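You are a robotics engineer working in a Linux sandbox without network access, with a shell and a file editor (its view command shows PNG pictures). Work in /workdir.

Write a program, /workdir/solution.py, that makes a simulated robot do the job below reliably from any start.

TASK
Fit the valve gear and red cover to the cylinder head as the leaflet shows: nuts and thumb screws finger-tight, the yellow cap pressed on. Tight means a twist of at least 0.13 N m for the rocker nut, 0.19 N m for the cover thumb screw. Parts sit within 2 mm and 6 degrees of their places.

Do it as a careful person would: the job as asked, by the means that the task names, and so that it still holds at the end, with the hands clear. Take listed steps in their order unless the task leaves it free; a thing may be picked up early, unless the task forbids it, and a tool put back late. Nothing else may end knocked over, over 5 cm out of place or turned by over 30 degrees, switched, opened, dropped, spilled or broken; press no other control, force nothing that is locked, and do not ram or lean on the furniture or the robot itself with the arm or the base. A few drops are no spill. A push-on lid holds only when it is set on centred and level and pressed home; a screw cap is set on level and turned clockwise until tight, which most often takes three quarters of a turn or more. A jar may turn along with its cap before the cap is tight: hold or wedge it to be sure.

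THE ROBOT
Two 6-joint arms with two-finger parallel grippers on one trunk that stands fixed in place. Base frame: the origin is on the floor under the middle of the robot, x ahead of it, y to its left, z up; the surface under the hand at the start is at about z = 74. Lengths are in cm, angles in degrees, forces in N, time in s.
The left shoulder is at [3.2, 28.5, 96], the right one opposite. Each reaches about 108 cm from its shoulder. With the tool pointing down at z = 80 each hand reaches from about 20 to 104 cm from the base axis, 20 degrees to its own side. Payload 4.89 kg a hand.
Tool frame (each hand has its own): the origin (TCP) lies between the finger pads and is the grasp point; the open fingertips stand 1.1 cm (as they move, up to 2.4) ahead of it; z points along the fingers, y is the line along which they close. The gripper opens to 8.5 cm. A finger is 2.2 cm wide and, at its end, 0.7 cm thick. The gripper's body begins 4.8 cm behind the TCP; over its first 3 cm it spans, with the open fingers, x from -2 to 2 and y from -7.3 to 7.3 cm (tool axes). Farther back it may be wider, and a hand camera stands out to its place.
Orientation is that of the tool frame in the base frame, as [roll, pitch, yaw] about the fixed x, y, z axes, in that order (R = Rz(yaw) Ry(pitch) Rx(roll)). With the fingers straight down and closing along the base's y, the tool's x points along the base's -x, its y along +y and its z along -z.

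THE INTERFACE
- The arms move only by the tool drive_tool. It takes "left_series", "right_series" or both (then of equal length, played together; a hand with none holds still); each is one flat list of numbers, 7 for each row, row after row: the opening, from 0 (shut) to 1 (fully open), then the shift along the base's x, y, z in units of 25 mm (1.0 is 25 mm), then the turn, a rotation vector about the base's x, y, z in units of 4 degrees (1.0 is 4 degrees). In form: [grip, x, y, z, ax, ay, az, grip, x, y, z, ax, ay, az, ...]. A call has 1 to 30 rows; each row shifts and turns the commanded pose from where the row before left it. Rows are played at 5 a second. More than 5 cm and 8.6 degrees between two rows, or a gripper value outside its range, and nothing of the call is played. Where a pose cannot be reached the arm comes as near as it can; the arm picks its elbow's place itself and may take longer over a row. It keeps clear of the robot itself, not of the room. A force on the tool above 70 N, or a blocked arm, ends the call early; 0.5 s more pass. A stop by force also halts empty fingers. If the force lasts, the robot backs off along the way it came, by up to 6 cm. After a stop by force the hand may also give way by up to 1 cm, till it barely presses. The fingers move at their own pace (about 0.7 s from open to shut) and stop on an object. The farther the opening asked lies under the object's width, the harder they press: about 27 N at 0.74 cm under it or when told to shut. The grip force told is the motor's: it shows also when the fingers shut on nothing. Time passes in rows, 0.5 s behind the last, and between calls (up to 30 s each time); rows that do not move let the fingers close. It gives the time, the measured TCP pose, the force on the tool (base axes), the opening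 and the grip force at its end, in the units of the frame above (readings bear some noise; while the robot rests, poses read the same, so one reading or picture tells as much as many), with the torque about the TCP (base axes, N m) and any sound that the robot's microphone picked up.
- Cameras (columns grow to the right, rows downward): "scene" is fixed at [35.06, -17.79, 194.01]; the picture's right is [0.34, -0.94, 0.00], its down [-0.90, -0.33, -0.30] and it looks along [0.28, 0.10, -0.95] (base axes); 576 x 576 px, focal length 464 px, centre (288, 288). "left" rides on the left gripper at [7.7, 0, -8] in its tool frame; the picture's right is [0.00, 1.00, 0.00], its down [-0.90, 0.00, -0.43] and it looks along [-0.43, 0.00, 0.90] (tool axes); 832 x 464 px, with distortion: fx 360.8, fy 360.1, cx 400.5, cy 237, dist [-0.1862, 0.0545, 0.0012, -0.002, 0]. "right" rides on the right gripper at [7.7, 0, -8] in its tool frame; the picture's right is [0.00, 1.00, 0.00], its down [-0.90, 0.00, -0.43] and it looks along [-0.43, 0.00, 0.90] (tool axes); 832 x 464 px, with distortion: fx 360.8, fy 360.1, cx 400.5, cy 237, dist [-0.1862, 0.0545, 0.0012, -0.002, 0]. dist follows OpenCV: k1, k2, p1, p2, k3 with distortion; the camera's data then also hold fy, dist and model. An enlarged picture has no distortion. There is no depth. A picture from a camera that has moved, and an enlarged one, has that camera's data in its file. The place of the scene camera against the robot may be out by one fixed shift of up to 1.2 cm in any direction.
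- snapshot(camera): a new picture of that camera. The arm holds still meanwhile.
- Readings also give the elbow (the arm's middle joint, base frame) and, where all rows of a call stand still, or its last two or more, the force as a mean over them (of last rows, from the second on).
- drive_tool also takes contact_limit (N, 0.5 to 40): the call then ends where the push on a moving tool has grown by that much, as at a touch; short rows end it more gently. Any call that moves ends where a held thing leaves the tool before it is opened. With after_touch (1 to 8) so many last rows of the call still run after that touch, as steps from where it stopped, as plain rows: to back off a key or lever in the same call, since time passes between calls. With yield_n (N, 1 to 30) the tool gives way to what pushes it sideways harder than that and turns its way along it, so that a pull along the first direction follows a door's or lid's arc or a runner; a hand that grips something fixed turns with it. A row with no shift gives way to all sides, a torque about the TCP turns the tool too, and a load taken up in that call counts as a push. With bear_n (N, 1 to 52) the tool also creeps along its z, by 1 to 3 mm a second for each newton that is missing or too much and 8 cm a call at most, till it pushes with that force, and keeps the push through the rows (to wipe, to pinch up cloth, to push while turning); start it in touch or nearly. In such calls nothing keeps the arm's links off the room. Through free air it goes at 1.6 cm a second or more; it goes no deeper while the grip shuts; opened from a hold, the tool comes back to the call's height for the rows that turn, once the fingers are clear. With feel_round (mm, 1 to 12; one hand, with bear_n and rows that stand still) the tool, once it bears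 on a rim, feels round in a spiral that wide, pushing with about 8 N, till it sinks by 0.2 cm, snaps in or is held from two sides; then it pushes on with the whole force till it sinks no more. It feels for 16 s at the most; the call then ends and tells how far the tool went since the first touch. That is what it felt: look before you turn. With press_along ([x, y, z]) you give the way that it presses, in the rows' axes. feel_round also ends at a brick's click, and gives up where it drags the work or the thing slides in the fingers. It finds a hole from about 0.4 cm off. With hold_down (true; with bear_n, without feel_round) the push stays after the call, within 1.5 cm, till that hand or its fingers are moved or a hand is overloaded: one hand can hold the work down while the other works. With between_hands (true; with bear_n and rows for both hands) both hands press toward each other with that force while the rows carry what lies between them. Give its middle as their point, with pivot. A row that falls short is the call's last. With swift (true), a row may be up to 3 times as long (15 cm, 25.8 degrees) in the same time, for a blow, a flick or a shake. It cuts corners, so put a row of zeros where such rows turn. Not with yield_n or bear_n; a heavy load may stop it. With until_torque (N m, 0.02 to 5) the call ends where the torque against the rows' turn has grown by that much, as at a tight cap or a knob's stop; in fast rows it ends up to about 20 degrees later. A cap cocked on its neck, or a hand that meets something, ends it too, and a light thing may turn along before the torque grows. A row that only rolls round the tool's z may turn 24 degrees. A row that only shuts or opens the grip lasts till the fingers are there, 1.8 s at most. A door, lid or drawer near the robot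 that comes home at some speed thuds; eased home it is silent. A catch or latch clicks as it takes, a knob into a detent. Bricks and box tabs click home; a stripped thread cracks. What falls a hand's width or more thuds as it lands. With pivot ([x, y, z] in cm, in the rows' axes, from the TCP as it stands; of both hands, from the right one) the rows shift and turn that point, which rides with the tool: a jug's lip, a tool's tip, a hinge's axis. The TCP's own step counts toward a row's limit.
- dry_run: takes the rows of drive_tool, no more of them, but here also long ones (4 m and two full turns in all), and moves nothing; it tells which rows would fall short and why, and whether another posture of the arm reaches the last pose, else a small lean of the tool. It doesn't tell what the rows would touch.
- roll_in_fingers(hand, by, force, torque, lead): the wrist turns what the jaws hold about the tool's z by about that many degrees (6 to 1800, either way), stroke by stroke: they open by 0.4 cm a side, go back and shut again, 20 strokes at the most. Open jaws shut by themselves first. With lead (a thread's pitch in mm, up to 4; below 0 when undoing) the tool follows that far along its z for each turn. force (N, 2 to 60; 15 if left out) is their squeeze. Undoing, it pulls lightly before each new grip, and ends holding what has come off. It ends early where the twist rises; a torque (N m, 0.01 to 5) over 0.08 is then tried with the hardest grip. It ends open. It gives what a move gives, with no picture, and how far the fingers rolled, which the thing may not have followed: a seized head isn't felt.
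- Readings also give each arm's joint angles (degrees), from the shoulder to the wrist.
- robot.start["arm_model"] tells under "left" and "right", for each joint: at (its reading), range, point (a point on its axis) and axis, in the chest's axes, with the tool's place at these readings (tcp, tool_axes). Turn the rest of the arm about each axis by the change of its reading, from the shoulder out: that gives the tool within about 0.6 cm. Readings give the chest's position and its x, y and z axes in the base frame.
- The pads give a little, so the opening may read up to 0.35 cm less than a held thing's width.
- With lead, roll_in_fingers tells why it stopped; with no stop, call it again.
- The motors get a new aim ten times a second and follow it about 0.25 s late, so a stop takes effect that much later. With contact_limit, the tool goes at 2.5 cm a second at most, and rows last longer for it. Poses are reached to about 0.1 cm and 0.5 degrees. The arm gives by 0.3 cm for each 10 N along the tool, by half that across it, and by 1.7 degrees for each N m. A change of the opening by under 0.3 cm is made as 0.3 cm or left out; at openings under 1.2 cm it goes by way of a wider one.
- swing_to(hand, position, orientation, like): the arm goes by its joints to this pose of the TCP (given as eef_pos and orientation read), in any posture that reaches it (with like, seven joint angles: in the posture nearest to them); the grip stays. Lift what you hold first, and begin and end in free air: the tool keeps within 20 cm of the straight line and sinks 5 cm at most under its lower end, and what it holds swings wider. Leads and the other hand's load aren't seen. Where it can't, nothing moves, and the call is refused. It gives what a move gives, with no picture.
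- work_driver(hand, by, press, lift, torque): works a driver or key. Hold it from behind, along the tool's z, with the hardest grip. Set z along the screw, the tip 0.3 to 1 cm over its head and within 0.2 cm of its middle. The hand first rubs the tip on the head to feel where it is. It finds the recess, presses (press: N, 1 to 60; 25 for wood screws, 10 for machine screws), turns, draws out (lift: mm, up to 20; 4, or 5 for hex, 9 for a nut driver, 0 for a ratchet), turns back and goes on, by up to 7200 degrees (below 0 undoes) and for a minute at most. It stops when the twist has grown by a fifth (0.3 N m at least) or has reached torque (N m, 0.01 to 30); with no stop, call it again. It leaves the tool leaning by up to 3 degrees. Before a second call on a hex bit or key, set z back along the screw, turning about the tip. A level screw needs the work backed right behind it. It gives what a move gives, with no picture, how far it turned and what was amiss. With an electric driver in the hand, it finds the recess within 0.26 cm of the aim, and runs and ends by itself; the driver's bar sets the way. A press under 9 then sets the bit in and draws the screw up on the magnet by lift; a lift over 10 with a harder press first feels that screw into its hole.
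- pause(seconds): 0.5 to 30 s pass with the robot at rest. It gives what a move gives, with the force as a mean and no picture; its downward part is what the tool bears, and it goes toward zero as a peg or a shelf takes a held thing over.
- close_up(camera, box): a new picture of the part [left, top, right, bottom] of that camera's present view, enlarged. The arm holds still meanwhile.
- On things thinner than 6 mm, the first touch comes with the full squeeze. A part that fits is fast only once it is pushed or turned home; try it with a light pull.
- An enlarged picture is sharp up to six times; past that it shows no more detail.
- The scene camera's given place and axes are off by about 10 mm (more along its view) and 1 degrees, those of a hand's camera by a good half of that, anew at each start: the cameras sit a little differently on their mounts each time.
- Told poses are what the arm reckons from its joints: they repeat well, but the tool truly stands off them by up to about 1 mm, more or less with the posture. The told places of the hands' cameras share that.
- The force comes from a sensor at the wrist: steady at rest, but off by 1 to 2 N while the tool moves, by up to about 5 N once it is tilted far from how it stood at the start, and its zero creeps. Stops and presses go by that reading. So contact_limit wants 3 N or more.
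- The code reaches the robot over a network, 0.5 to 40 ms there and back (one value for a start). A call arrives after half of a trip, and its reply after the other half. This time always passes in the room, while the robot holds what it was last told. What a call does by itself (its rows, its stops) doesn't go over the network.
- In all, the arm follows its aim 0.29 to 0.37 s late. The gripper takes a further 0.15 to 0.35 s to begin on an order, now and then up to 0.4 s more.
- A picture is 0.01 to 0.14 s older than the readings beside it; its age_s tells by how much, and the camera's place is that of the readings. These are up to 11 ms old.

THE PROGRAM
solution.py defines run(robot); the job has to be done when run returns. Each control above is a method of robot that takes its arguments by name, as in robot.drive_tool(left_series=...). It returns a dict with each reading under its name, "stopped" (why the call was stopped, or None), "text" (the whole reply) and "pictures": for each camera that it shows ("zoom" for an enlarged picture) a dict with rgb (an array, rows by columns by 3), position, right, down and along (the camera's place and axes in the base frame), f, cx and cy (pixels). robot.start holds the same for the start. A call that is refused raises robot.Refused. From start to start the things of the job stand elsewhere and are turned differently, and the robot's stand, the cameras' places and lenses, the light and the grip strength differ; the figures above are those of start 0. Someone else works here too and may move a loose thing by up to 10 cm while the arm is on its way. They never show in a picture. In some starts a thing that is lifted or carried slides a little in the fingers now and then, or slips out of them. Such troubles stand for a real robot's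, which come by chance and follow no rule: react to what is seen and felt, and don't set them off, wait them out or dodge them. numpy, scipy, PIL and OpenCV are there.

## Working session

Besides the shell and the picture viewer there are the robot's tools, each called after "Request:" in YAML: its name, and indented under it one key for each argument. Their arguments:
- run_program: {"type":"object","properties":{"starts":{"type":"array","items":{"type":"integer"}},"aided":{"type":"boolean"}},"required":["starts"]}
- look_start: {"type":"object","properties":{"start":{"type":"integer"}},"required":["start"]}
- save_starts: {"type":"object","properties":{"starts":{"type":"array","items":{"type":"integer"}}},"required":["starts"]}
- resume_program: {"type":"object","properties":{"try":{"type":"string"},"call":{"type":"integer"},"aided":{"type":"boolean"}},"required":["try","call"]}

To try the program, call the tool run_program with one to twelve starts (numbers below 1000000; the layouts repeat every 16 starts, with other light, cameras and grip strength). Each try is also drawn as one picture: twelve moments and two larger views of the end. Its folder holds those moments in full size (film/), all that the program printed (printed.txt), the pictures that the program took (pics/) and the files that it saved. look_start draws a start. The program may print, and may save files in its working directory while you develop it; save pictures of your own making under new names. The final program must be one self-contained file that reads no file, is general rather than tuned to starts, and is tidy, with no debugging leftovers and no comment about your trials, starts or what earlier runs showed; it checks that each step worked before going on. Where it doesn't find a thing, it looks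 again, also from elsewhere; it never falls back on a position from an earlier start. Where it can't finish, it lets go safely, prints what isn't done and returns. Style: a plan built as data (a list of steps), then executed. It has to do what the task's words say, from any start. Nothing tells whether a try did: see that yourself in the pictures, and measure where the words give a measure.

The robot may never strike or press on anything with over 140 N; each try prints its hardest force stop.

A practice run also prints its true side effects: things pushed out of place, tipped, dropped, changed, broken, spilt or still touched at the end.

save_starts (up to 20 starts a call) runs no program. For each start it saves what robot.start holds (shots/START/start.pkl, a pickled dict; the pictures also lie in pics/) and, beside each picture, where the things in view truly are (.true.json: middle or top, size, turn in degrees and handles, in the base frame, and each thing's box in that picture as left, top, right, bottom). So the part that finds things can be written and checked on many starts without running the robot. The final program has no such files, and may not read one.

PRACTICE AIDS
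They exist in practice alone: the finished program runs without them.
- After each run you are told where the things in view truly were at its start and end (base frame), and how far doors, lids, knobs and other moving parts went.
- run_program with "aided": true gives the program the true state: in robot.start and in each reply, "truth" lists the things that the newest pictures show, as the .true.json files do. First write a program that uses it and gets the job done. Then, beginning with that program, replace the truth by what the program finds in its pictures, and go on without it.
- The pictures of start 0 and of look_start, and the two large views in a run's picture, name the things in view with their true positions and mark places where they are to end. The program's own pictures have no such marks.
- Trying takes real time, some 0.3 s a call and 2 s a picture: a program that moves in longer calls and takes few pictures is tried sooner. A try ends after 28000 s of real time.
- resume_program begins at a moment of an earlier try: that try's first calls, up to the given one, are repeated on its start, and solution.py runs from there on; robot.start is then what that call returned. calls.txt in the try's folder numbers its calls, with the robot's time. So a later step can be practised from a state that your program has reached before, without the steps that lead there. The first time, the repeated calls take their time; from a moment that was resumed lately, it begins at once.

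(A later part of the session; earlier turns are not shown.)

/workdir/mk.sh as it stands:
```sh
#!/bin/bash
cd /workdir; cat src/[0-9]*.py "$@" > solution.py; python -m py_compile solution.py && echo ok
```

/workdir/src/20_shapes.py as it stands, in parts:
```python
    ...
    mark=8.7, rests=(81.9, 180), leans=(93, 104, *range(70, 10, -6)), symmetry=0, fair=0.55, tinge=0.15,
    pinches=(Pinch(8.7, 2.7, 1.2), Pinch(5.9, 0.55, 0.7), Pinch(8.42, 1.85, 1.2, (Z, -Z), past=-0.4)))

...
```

```bash
cd /workdir && cat src/80_fitter*; cat dev/dbg.py
```

```text
# ---------------------------------------------------------------- fitting the parts

def sight_load(arm):
    """See how the load sits in the fingers, where it may have slid, twisted or swung."""
    held, view = arm.held, arm.look_at(arm.held, 1.0)
    shape, (across, closing, along) = ROD_TIP if held.shape is PUSHROD else held.shape, arm.pose.R.T
    slender, step = shape in (ROD_TIP, SCREW), yaw_step(shape, 0.1)
    angles = step * np.arange(-12, 13)[abs(step * np.arange(-12, 13)) < 28]
    turns = [turn(twist * along + swing * closing) @ held.pose.R
             for twist in (angles if shape in (ROCKER, COVER, SCREW) else [0]) for swing in angles]
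    slides = np.zeros(1) if shape is ROD_TIP else span(-0.6, 0.6, 0.1)
    spots, spokes = held.point + slides[:, None] * across, np.vstack(shape.solids) - shape.mark * Z
    sweeps = np.array([np.linalg.norm(spokes @ (axes - held.pose.R).T, axis=1).max() for axes in turns])
    scores = match([view], shape, turns, spots, 0.04 if shape is ROD_TIP else 0.08)[0]
    k, j = np.unravel_index(np.argmax(scores - 0.15 * np.sqrt(np.hypot(sweeps[:, None], slides))), scores.shape)
    seen = Thing(shape, Pose(spots[j] - shape.mark * turns[k][:, 2], turns[k]))
    spread = (0.1, 0.1, 0.02, *[2 if slender else 0.7] * 3)
    seen = refine([view], seen, spread, (0.15, 0.1, 0.06), turn_onto(Z, unit(seen.point - view.camera.p)))
    arm.load = held.moved(arm.pose.inverse() @ seen.pose)


class Fitter(Scout):
    """Picks up the parts and fits them."""

    begun = None                    # the step whose part was last carried toward its seat
    rolled, snapped = 0, False      # how far that part has been turned, and whether it was heard to snap

    # ---- picking up

    def sight(self, arm, thing, reach):
        """Look at a loose thing once more, and better its pose."""
        if thing.shape is PUSHROD and thing.tilt < 1:
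            return self.sight_rod(arm, thing)
        views, steps = [arm.look_at(thing, reach + 0.7).without(self.bench.others(thing), 0.1)], round(reach / 0.1)
        seen = settle(views, scan(views, thing, 0.1, steps, steps, 1)[0], 0.06, 1)
        if seen.score < (0.5 if thing.usual else 0.38) or thing.strayed > 2:
            self.bench.doubted.append(thing)
            raise Trouble(f"a {thing.shape.name} is not where it was")
        shift, thing.pose = np.abs(seen.corners - thing.corners).max(), seen.pose
        if shift > 0.8:
            thing.strayed += 1
            raise Moved(f"a {thing.shape.name} lies a little elsewhere")

    def sight_rod(self, arm, rod):
        """A standing pushrod mirrors the wood, so it is placed by its block."""
        block = self.bench.loose(BLOCK)[0]
        seen = settle([arm.look(rod.pose @ (3 * Z), 14)], block, 0.15)
        if seen.score < 0.35:
            raise Trouble("the pushrod block is not where it was")
        rod.pose = seen.pose @ block.pose.inverse() @ rod.pose
        block.pose = seen.pose

    def take(self, way):
        arm, thing, pinch = way.arm, way.thing, way.pinch
        hold, squared = thing.pose.inverse() @ way.tool, way.load.R
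        arm.set_opening(pinch.opening)
        self.travel(arm, way.tool.raised(LOOK))
        self.sight(arm, thing, 1.2)
        arm.go((thing.pose @ hold).raised(2.5), 0.5, contact_limit=8)
        self.sight(arm, thing, 0.5)
        tool = thing.pose @ hold
        arm.trim(tool.raised(2.5))
        if arm.feel_down(tool.p[2], 0.3) and arm.pose.p[2] > tool.p[2] + 0.25:
            raise Trouble(f"the fingers touched something on their way to a {thing.shape.name}")
        arm.drive([arm.aim])
        self.sight(arm, thing, 0.3)
        if not arm.close_on(pinch):
            raise Trouble(f"the fingers did not close on the {thing.shape.name}")
        self.bench.things.remove(thing)
        load = arm.pose.inverse() @ thing.pose
        load = load.turned(squared @ load.R.T, load @ pinch.point)
        arm.load = thing.moved(load.shifted(-(load @ pinch.point) * Y))
        arm.go(arm.aim.raised(4), 1.5, rest=0)

    # ---- setting down

    def let_go(self, arm):
        """Open the fingers and lift them off the load; gives the thing as it was left."""
        thing, arm.load = arm.held, None
        self.bench.things.append(thing)
        arm.set_opening(arm.opening + 0.9)
        arm.go(arm.aim.raised(5), 1.5)
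        return thing

    def set_aside(self, arm, poses):
        """Put the load down on the mat in one of these poses; tells whether there was a way to."""
        goal = best_placing(arm, arm.load.pose, arm.pinch, hovering(arm.load.shape, poses), 75, self.bench.obstacles())[1]
        if goal:
            self.begun = None
            self.travel(arm, (goal @ arm.load.pose.inverse()).raised(2.5))
            sight_load(arm)
            arm.feel_down(arm.pose.p[2] - 4)
            thing = self.let_go(arm)
            thing.pose = thing.toppled().pose
        return bool(goal)

    def way_to_fit(self, step, thing, pose):
        """How a thing that lay in this pose could be taken when its step comes, or None."""
        if pose is thing.pose and self.bench.burdened(thing):
            return None
        others = self.bench.others(thing)
        if step.shape in (SCREW, CAP):
            others = [other.moved(self.bench.head.pose) if other.shape is COVER else other for other in others]
        return best_way(self.arms, thing.moved(pose), self.seats(step), step.steepest, Obstacles(others), fitting=True)

    def make_way(self, step, things):
        """Move or right one of the things so that it can be taken for the step, or else a part that lies beside them."""
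        gaps = {other: Obstacles(things).gaps(other.skin, 8).min() for other in self.bench.others(*things)
                if other.shape in PARTS and not other.seat and (other.shape is not PUSHROD or other.tilt > 1)}
        for thing in things + sorted((other for other in gaps if gaps[other] < 6), key=gaps.get):
            for tilt in [] if self.bench.burdened(thing) else release_tilts(thing):
                poses = [pose for pose in free_poses(self.bench, thing, tilt)
                         if thing in gaps or tilt != thing.shape.rests[0] or self.way_to_fit(step, thing, pose)]
                if way := best_way(self.arms, thing, hovering(thing.shape, poses), 70, self.bench.obstacles(thing), fitting=False):
                    self.take(way)
                    if not self.set_aside(way.arm, poses):
                        raise Moved(f"the {thing.shape.name} is not held as it should be")
                    return True
        return False

    # ---- putting in place

    def sight_work(self, arm, point):
        """Better the pose of the head, as this camera sees it from here."""
        work = self.bench.work
        hiding = [thing for thing in self.bench.things if thing.seat and work.shape is HEAD]
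        view = arm.look(point, 16).without(hiding + ([arm.held] if arm.load else []), 0.15)
        seen = refine([view], work, (0.15, 0.15, 0, 0, 0, 0.3), (0.2, 0.1, 0.06, 0.04))
        if judge([view], seen, 0.1)[0] > 0.25:
            self.bench.place_work(seen.pose)

    def seats(self, step):
        return spins(step.shape, (self.bench.head.pose @ Pose(step.seat)).raised(step.proud))

    def line_up(self, arm, step):
        """Bring the load straight over its seat. Gives the tool's height with the load at rest there."""
        goal = best_placing(arm, arm.load.pose, arm.pinch, self.seats(step), step.steepest + 12, self.bench.obstacles())[1]
        if not goal:
            raise Trouble(f"the {step.shape.name} cannot be fitted as it is held")
        hover = step.entry - step.proud + 1.6
        tool = (goal @ arm.load.pose.inverse()).raised(hover)
        faint = step.shape is PUSHROD           # its tip shows only while the hole is not behind it
        self.travel(arm, tool.shifted(1.8 * faint * tool.R[:, 1]))
        for count in range(3):
            if count == 0 or not faint:
                sight_load(arm)
            self.sight_work(arm, goal.p + step.entry * Z)
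            held = arm.held
            goal = min(self.seats(step), key=lambda seat: np.linalg.norm(turn_vector(seat.R @ held.pose.R.T)))
            if step.shape.symmetry < 90:
                goal = Pose(goal.p, turn_onto(held.pose.axis, Z) @ held.pose.R)
            tool = goal @ arm.load.pose.inverse()
            if step.shape not in (PUSHROD, SCREW) and lean(tool) > 5:
                raise Moved(f"the {step.shape.name} has swung in the fingers")
            arm.trim(tool.raised(hover))
            if np.abs(arm.held.corners - held.corners).max() < 0.35:
                break
        return tool.p[2]

    def insert(self, arm, step):
        """Lower the load until it rests where it should, feeling for the way in if it stands on a rim."""
        for _ in range(3):
            height = self.line_up(arm, step)
            hover = arm.aim
            arm.feel_down(height - 0.7)
            if arm.pose.p[2] > height + 0.3:
                self.snapped = "snap" in arm.bear(8, 1, feel_round=3)
                arm.feel_down(height - 0.7)
            excess = arm.pose.p[2] - height
            if self.snapped or abs(excess) < 0.3:
                return
            arm.go(arm.aim.raised(hover.p[2] - arm.aim.p[2]), 0.5)
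            if step.shape is NUT and excess < -0.5:         # its thread takes only from below
                arm.load.pose @= Pose(1.4 * Z, turn(180 * X))
                raise Moved("the nut is upside down")
        raise Trouble(f"the {step.shape.name} does not go into its place")

    def grip_in_place(self, step, thing):
        """Come straight down round a part that rests on its seat. Gives the arm, if it has got hold of it."""
        pinch, seats = step.shape.pinches[0], self.seats(step)
        hold = Pose((pinch.height + finger_reach(pinch.width) - min(pinch.drop, 0.7)) * Z, pointing_down(0))
        options = [(*best_placing(arm, hold.inverse(), pinch, seats, 2, self.bench.obstacles(thing)), arm) for arm in self.arms]
        _, seat, arm = min(options, key=lambda option: option[0])
        if not seat:
            raise Trouble(f"the seat of the {step.shape.name} cannot be reached")
        arm.set_opening(pinch.opening)
        self.travel(arm, (seat @ hold).raised(4))
        self.sight_work(arm, seat.p + step.entry * Z)
        tool = Pose(self.seats(step)[0].p, seat.R) @ hold
        arm.trim(tool.raised(4))
        if arm.feel_down(tool.p[2], 0.3) and arm.pose.p[2] > tool.p[2] + 0.25 or not arm.close_on(pinch):
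            arm.go(arm.aim.raised(5), 1.5)
            return None
        self.bench.things = self.bench.others(thing)
        arm.load = Thing(step.shape, hold.inverse())
        return arm

    def inspect(self, arm, thing, step, felt=False):
        """See that a part sits in its place, and note it as fitted; one that was felt there need not show well."""
        thing.pose = self.bench.head.pose @ Pose(step.seat)
        view = arm.look_at(thing).without(self.bench.others(thing), 0)
        turns = [turn(yaw * Z) @ thing.pose.R for yaw in span(-30, 30, 2)]
        seen = best_poses([view], thing.shape, turns, thing.point + grid(*[(-0.1, 0, 0.1)] * 2, [0]), 0.15, 1)[0]
        seen = refine([view], seen, (0.05, 0.05, 0, 0, 0, 2), (0.12, 0.08))
        shows = likeness([view], seen) > (0.55 if thing.usual else 0.38)
        if shows and thing.shape is ROCKER and abs(wrap(seen.pose.yaw - thing.pose.yaw)) > 4:
            thing.pose, self.begun = seen.pose, None
            raise Moved("the rocker sits askew")
        if not (shows or felt):
            raise Trouble(f"the {step.shape.name} does not show in its place")
        thing.seat = Pose(step.seat)

    # ---- the ways to finish a part that the hand holds on its seat; each gives the arm and the part

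    def leave(self, arm, step):
        return arm, self.let_go(arm)

    def tighten(self, arm, step):
        """Roll the part between the fingers until it has run down its thread and is tight."""
        if lean(arm.pose) > 3 and not (arm := self.grip_in_place(step, self.let_go(arm))):
            raise Trouble(f"the {step.shape.name} does not stand in its hole")
        thing, arm.load = arm.held, None
        self.bench.things.append(thing)
        for _ in range(3):
            self.rolled += arm.roll_by(1800, torque=step.twist, lead=step.lead)
            if tight := "twist" in arm.stopped and self.rolled > 1440:
                break
        arm.go(arm.aim.raised(5), 1.5)
        if not tight:
            raise Trouble(f"the {step.shape.name} does not run down tight")
        return arm, thing

    def press(self, arm, step):
        """Push the cap with the shut fingertips until it snaps home."""
        thing = self.let_go(arm)
        arm.set_opening(0)
        arm.feel_down(arm.pose.p[2] - 5)
        self.snapped = any("snap" in arm.bear(force, 3) or self.snapped for force in (32, 48))
        arm.go(arm.aim.raised(4), 1.5)
        arm.set_opening(FULL_OPENING)
        if not self.snapped:
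            raise Trouble("the cap did not snap home")
        return arm, thing

    # ---- what a step of the plan does; each tells whether the step is done

    def fit(self, step):
        """Take one of the loose parts and fit it, or bring one to where it can be taken."""
        seat = self.seats(step)[0]
        if self.begun is step and (arm := self.grip_in_place(step, None)):
            self.inspect(*step.finish(self, arm, step), step, felt=True)
            return True
        self.begun, self.rolled, self.snapped = None, 0, False
        things = sorted(self.bench.loose(step.shape), key=lambda thing: np.linalg.norm(thing.point - seat.p))
        if not things:
            raise Trouble(f"no {step.shape.name} is in sight")
        for thing in things:
            if way := self.way_to_fit(step, thing, thing.pose):
                self.take(replace(way, thing=thing))
                self.begun = step
                self.insert(way.arm, step)
                self.inspect(*step.finish(self, way.arm, step), step)
                return True
        if not self.make_way(step, things):
            self.bench.doubted += things
            raise Trouble(f"there is no way to take a {step.shape.name}")
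        return False

    def lay_ready(self, step):
        """Move those parts that the fitted cover would be in the way of."""
        if self.bench.lacking(step.shape):
            raise Trouble(f"a {step.shape.name} is not in sight")
        return not any(self.make_way(step, [thing]) for thing in self.bench.loose(step.shape)
                       if not self.way_to_fit(step, thing, thing.pose))

    def free_hands(self):
        """Get both hands empty and clear of the bench."""
        for arm in self.arms:
            if arm.pose.p[2] < 95:
                arm.move(arm.aim.raised(6), 1.5, rest=2)
            if arm.load and not any(self.set_aside(arm, free_poses(self.bench, arm.held, tilt)) for tilt in release_tilts(arm.held)):
                raise Trouble(f"there is no room to put the {arm.load.shape.name} down")

    def carry_out(self, step):
        """Do a step; after any trouble, free the hands, look again and try anew."""
        trouble, last_survey = None, self.surveys + 6
        for _ in takewhile(lambda _: self.surveys < last_survey, range(14)):
            try:
                if trouble:
                    self.free_hands()
                    if not isinstance(trouble, Moved):
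                        self.survey()
                trouble = None
                if step.do(self, step):
                    return
            except Trouble as error:
                print(f"Trying again: {error}.")
                trouble = error
        raise Trouble(f"the {step.shape.name} took too many tries")

    def withdraw(self):
        """Leave the hands empty and well clear; a load that finds no free patch is lowered where it is."""
        for arm in self.arms:
            with suppress(Trouble):
                self.free_hands()
            with suppress(Trouble):
                if arm.load:
                    arm.feel_down(TABLE)
                    self.let_go(arm)
                self.follow(arm, self.parking(arm))


# ---------------------------------------------------------------- the plan

@dataclass
class Step:
    shape: Shape
    seat: tuple                 # where its foot ends, in the head's frame
    entry: float                # how far over the seat it comes to its hole or stud
    finish: Callable = Fitter.leave
    steepest: float = 2         # how far the tool may lean when it sets the part in
    proud: float = 0.0          # how far over the seat it rests until it is screwed or pressed home
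    twist: float = 0.0
    lead: float = 0.0           # mm a turn
    do: Callable = Fitter.fit


CLOSING = (
    [Step(SCREW, (0, y, 0), 7.5, Fitter.tighten, steepest=65, proud=0.65, twist=0.28, lead=1.0) for y in BOSSES]
    + [Step(CAP, (0, 0, 8.55), 1.25, Fitter.press, proud=0.2)])
PLAN = (
    [Step(PUSHROD, (HOLE_X, y, -4.4), 4.4, steepest=55) for y in STATIONS]
    + [Step(ROCKER, (STUD_X, y, 2.5), 3.35) for y in STATIONS]
    + [Step(COLLAR, (STUD_X, y, 4.0), 1.85) for y in STATIONS]
    + [Step(NUT, (STUD_X, y, 5.0), 0.85, Fitter.tighten, proud=0.72, twist=0.2, lead=1.25) for y in STATIONS]
    + [replace(step, do=Fitter.lay_ready) for step in CLOSING[1:]]
    + [Step(COVER, (0, 0, 0), 6.5)]
    + CLOSING)


def run(robot):
    fitter, steps = Fitter(robot), list(PLAN)
    try:
        fitter.get_ready()
        while steps:
            fitter.carry_out(steps[0])
            steps.pop(0)
        print("All parts are fitted.")
    except (Trouble, robot.Refused) as trouble:
        print(f"Stopped: {trouble}. Not fitted: {', '.join(step.shape.name for step in steps if step.do is Fitter.fit)}.")
    fitter.withdraw()


# ---- debug wrapper (development only)
import pickle as _pk, time as _time, io as _io, base64 as _b64, sys as _sys
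np.set_printoptions(precision=2,suppress=True,linewidth=200)
TAG=['']; NV=[0]; NC=[0]; RESUME=None; UNTIL=99; TRUTH=[None]
_SH={s.name:s for s in (HEAD,*STOCK)}
def _trace(*a):
    with open('trace.txt','a') as f: print(*a,file=f)
def _log(e):
    with open('log.pkl','ab') as f: _pk.dump(e,f)
_vinit=View.__init__
def _view(self,picture,arm,close):
    _vinit(self,picture,arm,close)
    who=[f.f_code.co_name for f in (_sys._getframe(k) for k in (2,3,4))]
    who=[w for w in who if w not in('look','look_at','_w','_inspect')][0]
    _log(dict(tag=TAG[0]+who,close=close,side=arm.side,p=arm.pose.p,R=arm.pose.R,opening=arm.opening,mount=(arm.mount.p,arm.mount.R),mat=arm.mat,
        pic={k:v for k,v in picture.items() if k!='rgb'},png=cv2.imencode('.png',self.photo.rgb,[cv2.IMWRITE_PNG_COMPRESSION,1])[1]))
    self.index=NV[0]; NV[0]+=1; _trace('  view',self.index,who)
View.__init__=_view
_refine=refine
def refine(views,thing,*a,**k):
    out=_refine(views,thing,*a,**k); name=thing.shape.name; P=out.pose
    if len(views)==1 or _sys._getframe(2).f_code.co_name=='sight':
        with open('fits.pkl','ab') as f: _pk.dump((views[-1].index,name,P.p,P.R),f)
        if TAG[0]:
            _trace('    fit',name,P.p,'yaw %.1f axis'%P.yaw,P.axis,'moved',P.p-thing.pose.p,'edges %.2f'%judge(views,out,.1)[0])
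    return out
_sl=sight_load
def sight_load(arm):
    a=arm.load; _sl(arm); b=arm.load; d=np.abs(a.corners-b.corners).max()
    _trace('    load',b.point,'shift',b.point-a.point,'turn',turn_vector(b.pose.R@a.pose.R.T).round(1))
    if d>.25: print('  slide',a.shape.name,NV[0]-1,b.point-a.point,turn_vector(b.pose.R@a.pose.R.T).round(1))
class _Proxy:
    def __init__(s,robot): s._r=robot; s.start=robot.start; s.Refused=robot.Refused
    def __getattr__(s,name):
        def call(**k):
            NC[0]+=1
            r=getattr(s._r,name)(**k)
            if r.get('truth'): TRUTH[0]=r['truth']
            if name not in('close_up','snapshot'):
                side=k.get('hand') or ('left' if 'left_series' in k else 'right')
                rows=np.reshape(k.get(side+'_series',np.zeros(7)),(-1,7))
                _trace(NC[0],name[:5],side[0],len(rows),np.round(rows[:,1:4].sum(0)*2.5,2),{a:b for a,b in k.items() if 'series' not in a and a!='hand'} or '',
                    '->',r[side+'_eef_pos'],r[side+'_orientation'],'F',r[side+'_wrist_force'],'M',r[side+'_moment'],'w',r[side+'_grip_width'],(r['stopped'] or '')[:60],
                    *[l for l in r['text'].split('\n') if ':' in l and not l.startswith(('left','right','chest','time','stopped'))],'t',r['time_s'])
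            return r
        return call
class _P(_pk.Pickler):
    def persistent_id(s,o):
        if isinstance(o,_Proxy): return 'robot'
        if isinstance(o,Shape) and _SH.get(o.name) is o: return o.name
        if isinstance(o,Step): return next(k for k,p in enumerate(PLAN) if p is o)
        if isinstance(o,Pinch): return next((sh.name,k) for sh in _SH.values() for k,p in enumerate(sh.pinches) if p is o)
        if isinstance(o,type) and globals().get(o.__name__) is o and o.__module__==Pose.__module__: return ('class',o.__name__,0)
def _load(data,robot):
    class U(_pk.Unpickler):
        def persistent_load(s,i):
            if i=='robot': return robot
            if isinstance(i,int): return PLAN[i]
            if isinstance(i,tuple): return globals()[i[1]] if len(i)==3 else _SH[i[0]].pinches[i[1]]
            return _SH[i]
    return U(_io.BytesIO(data)).load()
def _save(fitter,k):
    with open(f'state_{k:02d}.pkl','wb') as f: _P(f,protocol=4).dump((fitter,k,NC[0]))
class _Done(BaseException): pass
_fit=Fitter.carry_out
def _w(self,step):
    k=next(i for i,s in enumerate(PLAN) if s is step); _save(self,k)
    if k>=UNTIL: raise _Done
    TAG[0]=f'{k}:'; _trace('==== step',k,step.shape.name,'call',NC[0]); print(f'[{k}]',end='')
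    return _fit(self,step)
_sv=Scout.survey
def _survey(self):
    _sv(self); b=self.bench; print('(survey c%d v%d lacks %s)'%(NC[0],NV[0],' '.join(s.name for s in STOCK for _ in range(b.lacking(s)))),end=' ')
    _trace('   stock',*['\n      %s %s %s %.2f'%(t.shape.name,t.point,t.pose.axis if t.tilt>1 else '',t.score) for t in b.things if t.shape.pinches and not t.seat])
    if TRUTH[0]: _trace('   truth',*['\n      %s'%({k:v for k,v in t.items() if k in ('name','centre','size','turn')},) for t in TRUTH[0]])
Scout.survey=_survey
_rc=Bench.recognise
def _recognise(self,views,place,shape):
    F=_rc(self,views,place,shape)
    _trace('<exam v%d %s'%(NV[0],place.mean(0).round()),*['%s %s tilt %.0f %.2f'%(t.shape.name,t.point.round(1),t.tilt,t.score) for t in sorted(F,key=lambda t:-t.score)[:2]])
    for t in sorted(F,key=lambda t:-t.score)[:1]:
        if t.score>.56: print('<v%d %s %s t%.0f %.2f>'%(NV[0],t.shape.name,t.point.round(),t.tilt,t.score),end=' ')
    with open('exams.pkl','ab') as f: _pk.dump(([v.index for v in views],place,shape.name,[(t.pose.p,t.pose.R,t.score) for t in F],[(t.shape.name,t.pose.p,t.pose.R,t.shape.solids) for t in self.things]),f)
    return F
Bench.recognise=_recognise
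Fitter.carry_out=_w
_run=run
def run(robot):
    global Fitter
    robot=_Proxy(robot)
    try:
        if RESUME:
            fitter,k,NC[0]=_load(_b64.b64decode(RESUME),robot)
            _resume(fitter,k)
        else: _run(robot)
    except _Done: print('stopped for debugging at call',NC[0])
def _resume(fitter,k):
    for step in PLAN[k:]: fitter.carry_out(step)
    _save(fitter,len(PLAN))
    fitter.withdraw()
_ins=Fitter.inspect
def _inspect(self,arm,thing,step,felt=False):
    try: return _ins(self,arm,thing,step,felt)
    finally: _trace('   inspected',step.shape.name,'rolled',self.rolled,'felt',felt)
Fitter.inspect=_inspect
```

```bash
cd /workdir && sed -i 's/Pinch(5.9, 0.55, 0.7)/Pinch(5.3, 0.55, 0.7)/' src/20_shapes.py && grep -n "Pinch(5.3" src/20_shapes.py && ./mk.sh dev/dbg.py && df -h /workdir | tail -1 && du -sh runs
```

```text
306:    pinches=(Pinch(8.7, 2.7, 1.2), Pinch(5.3, 0.55, 0.7), Pinch(8.42, 1.85, 1.2, (Z, -Z), past=-0.4)))
ok
/dev/vda        252G   15G   67G  19% /
13G	runs
```

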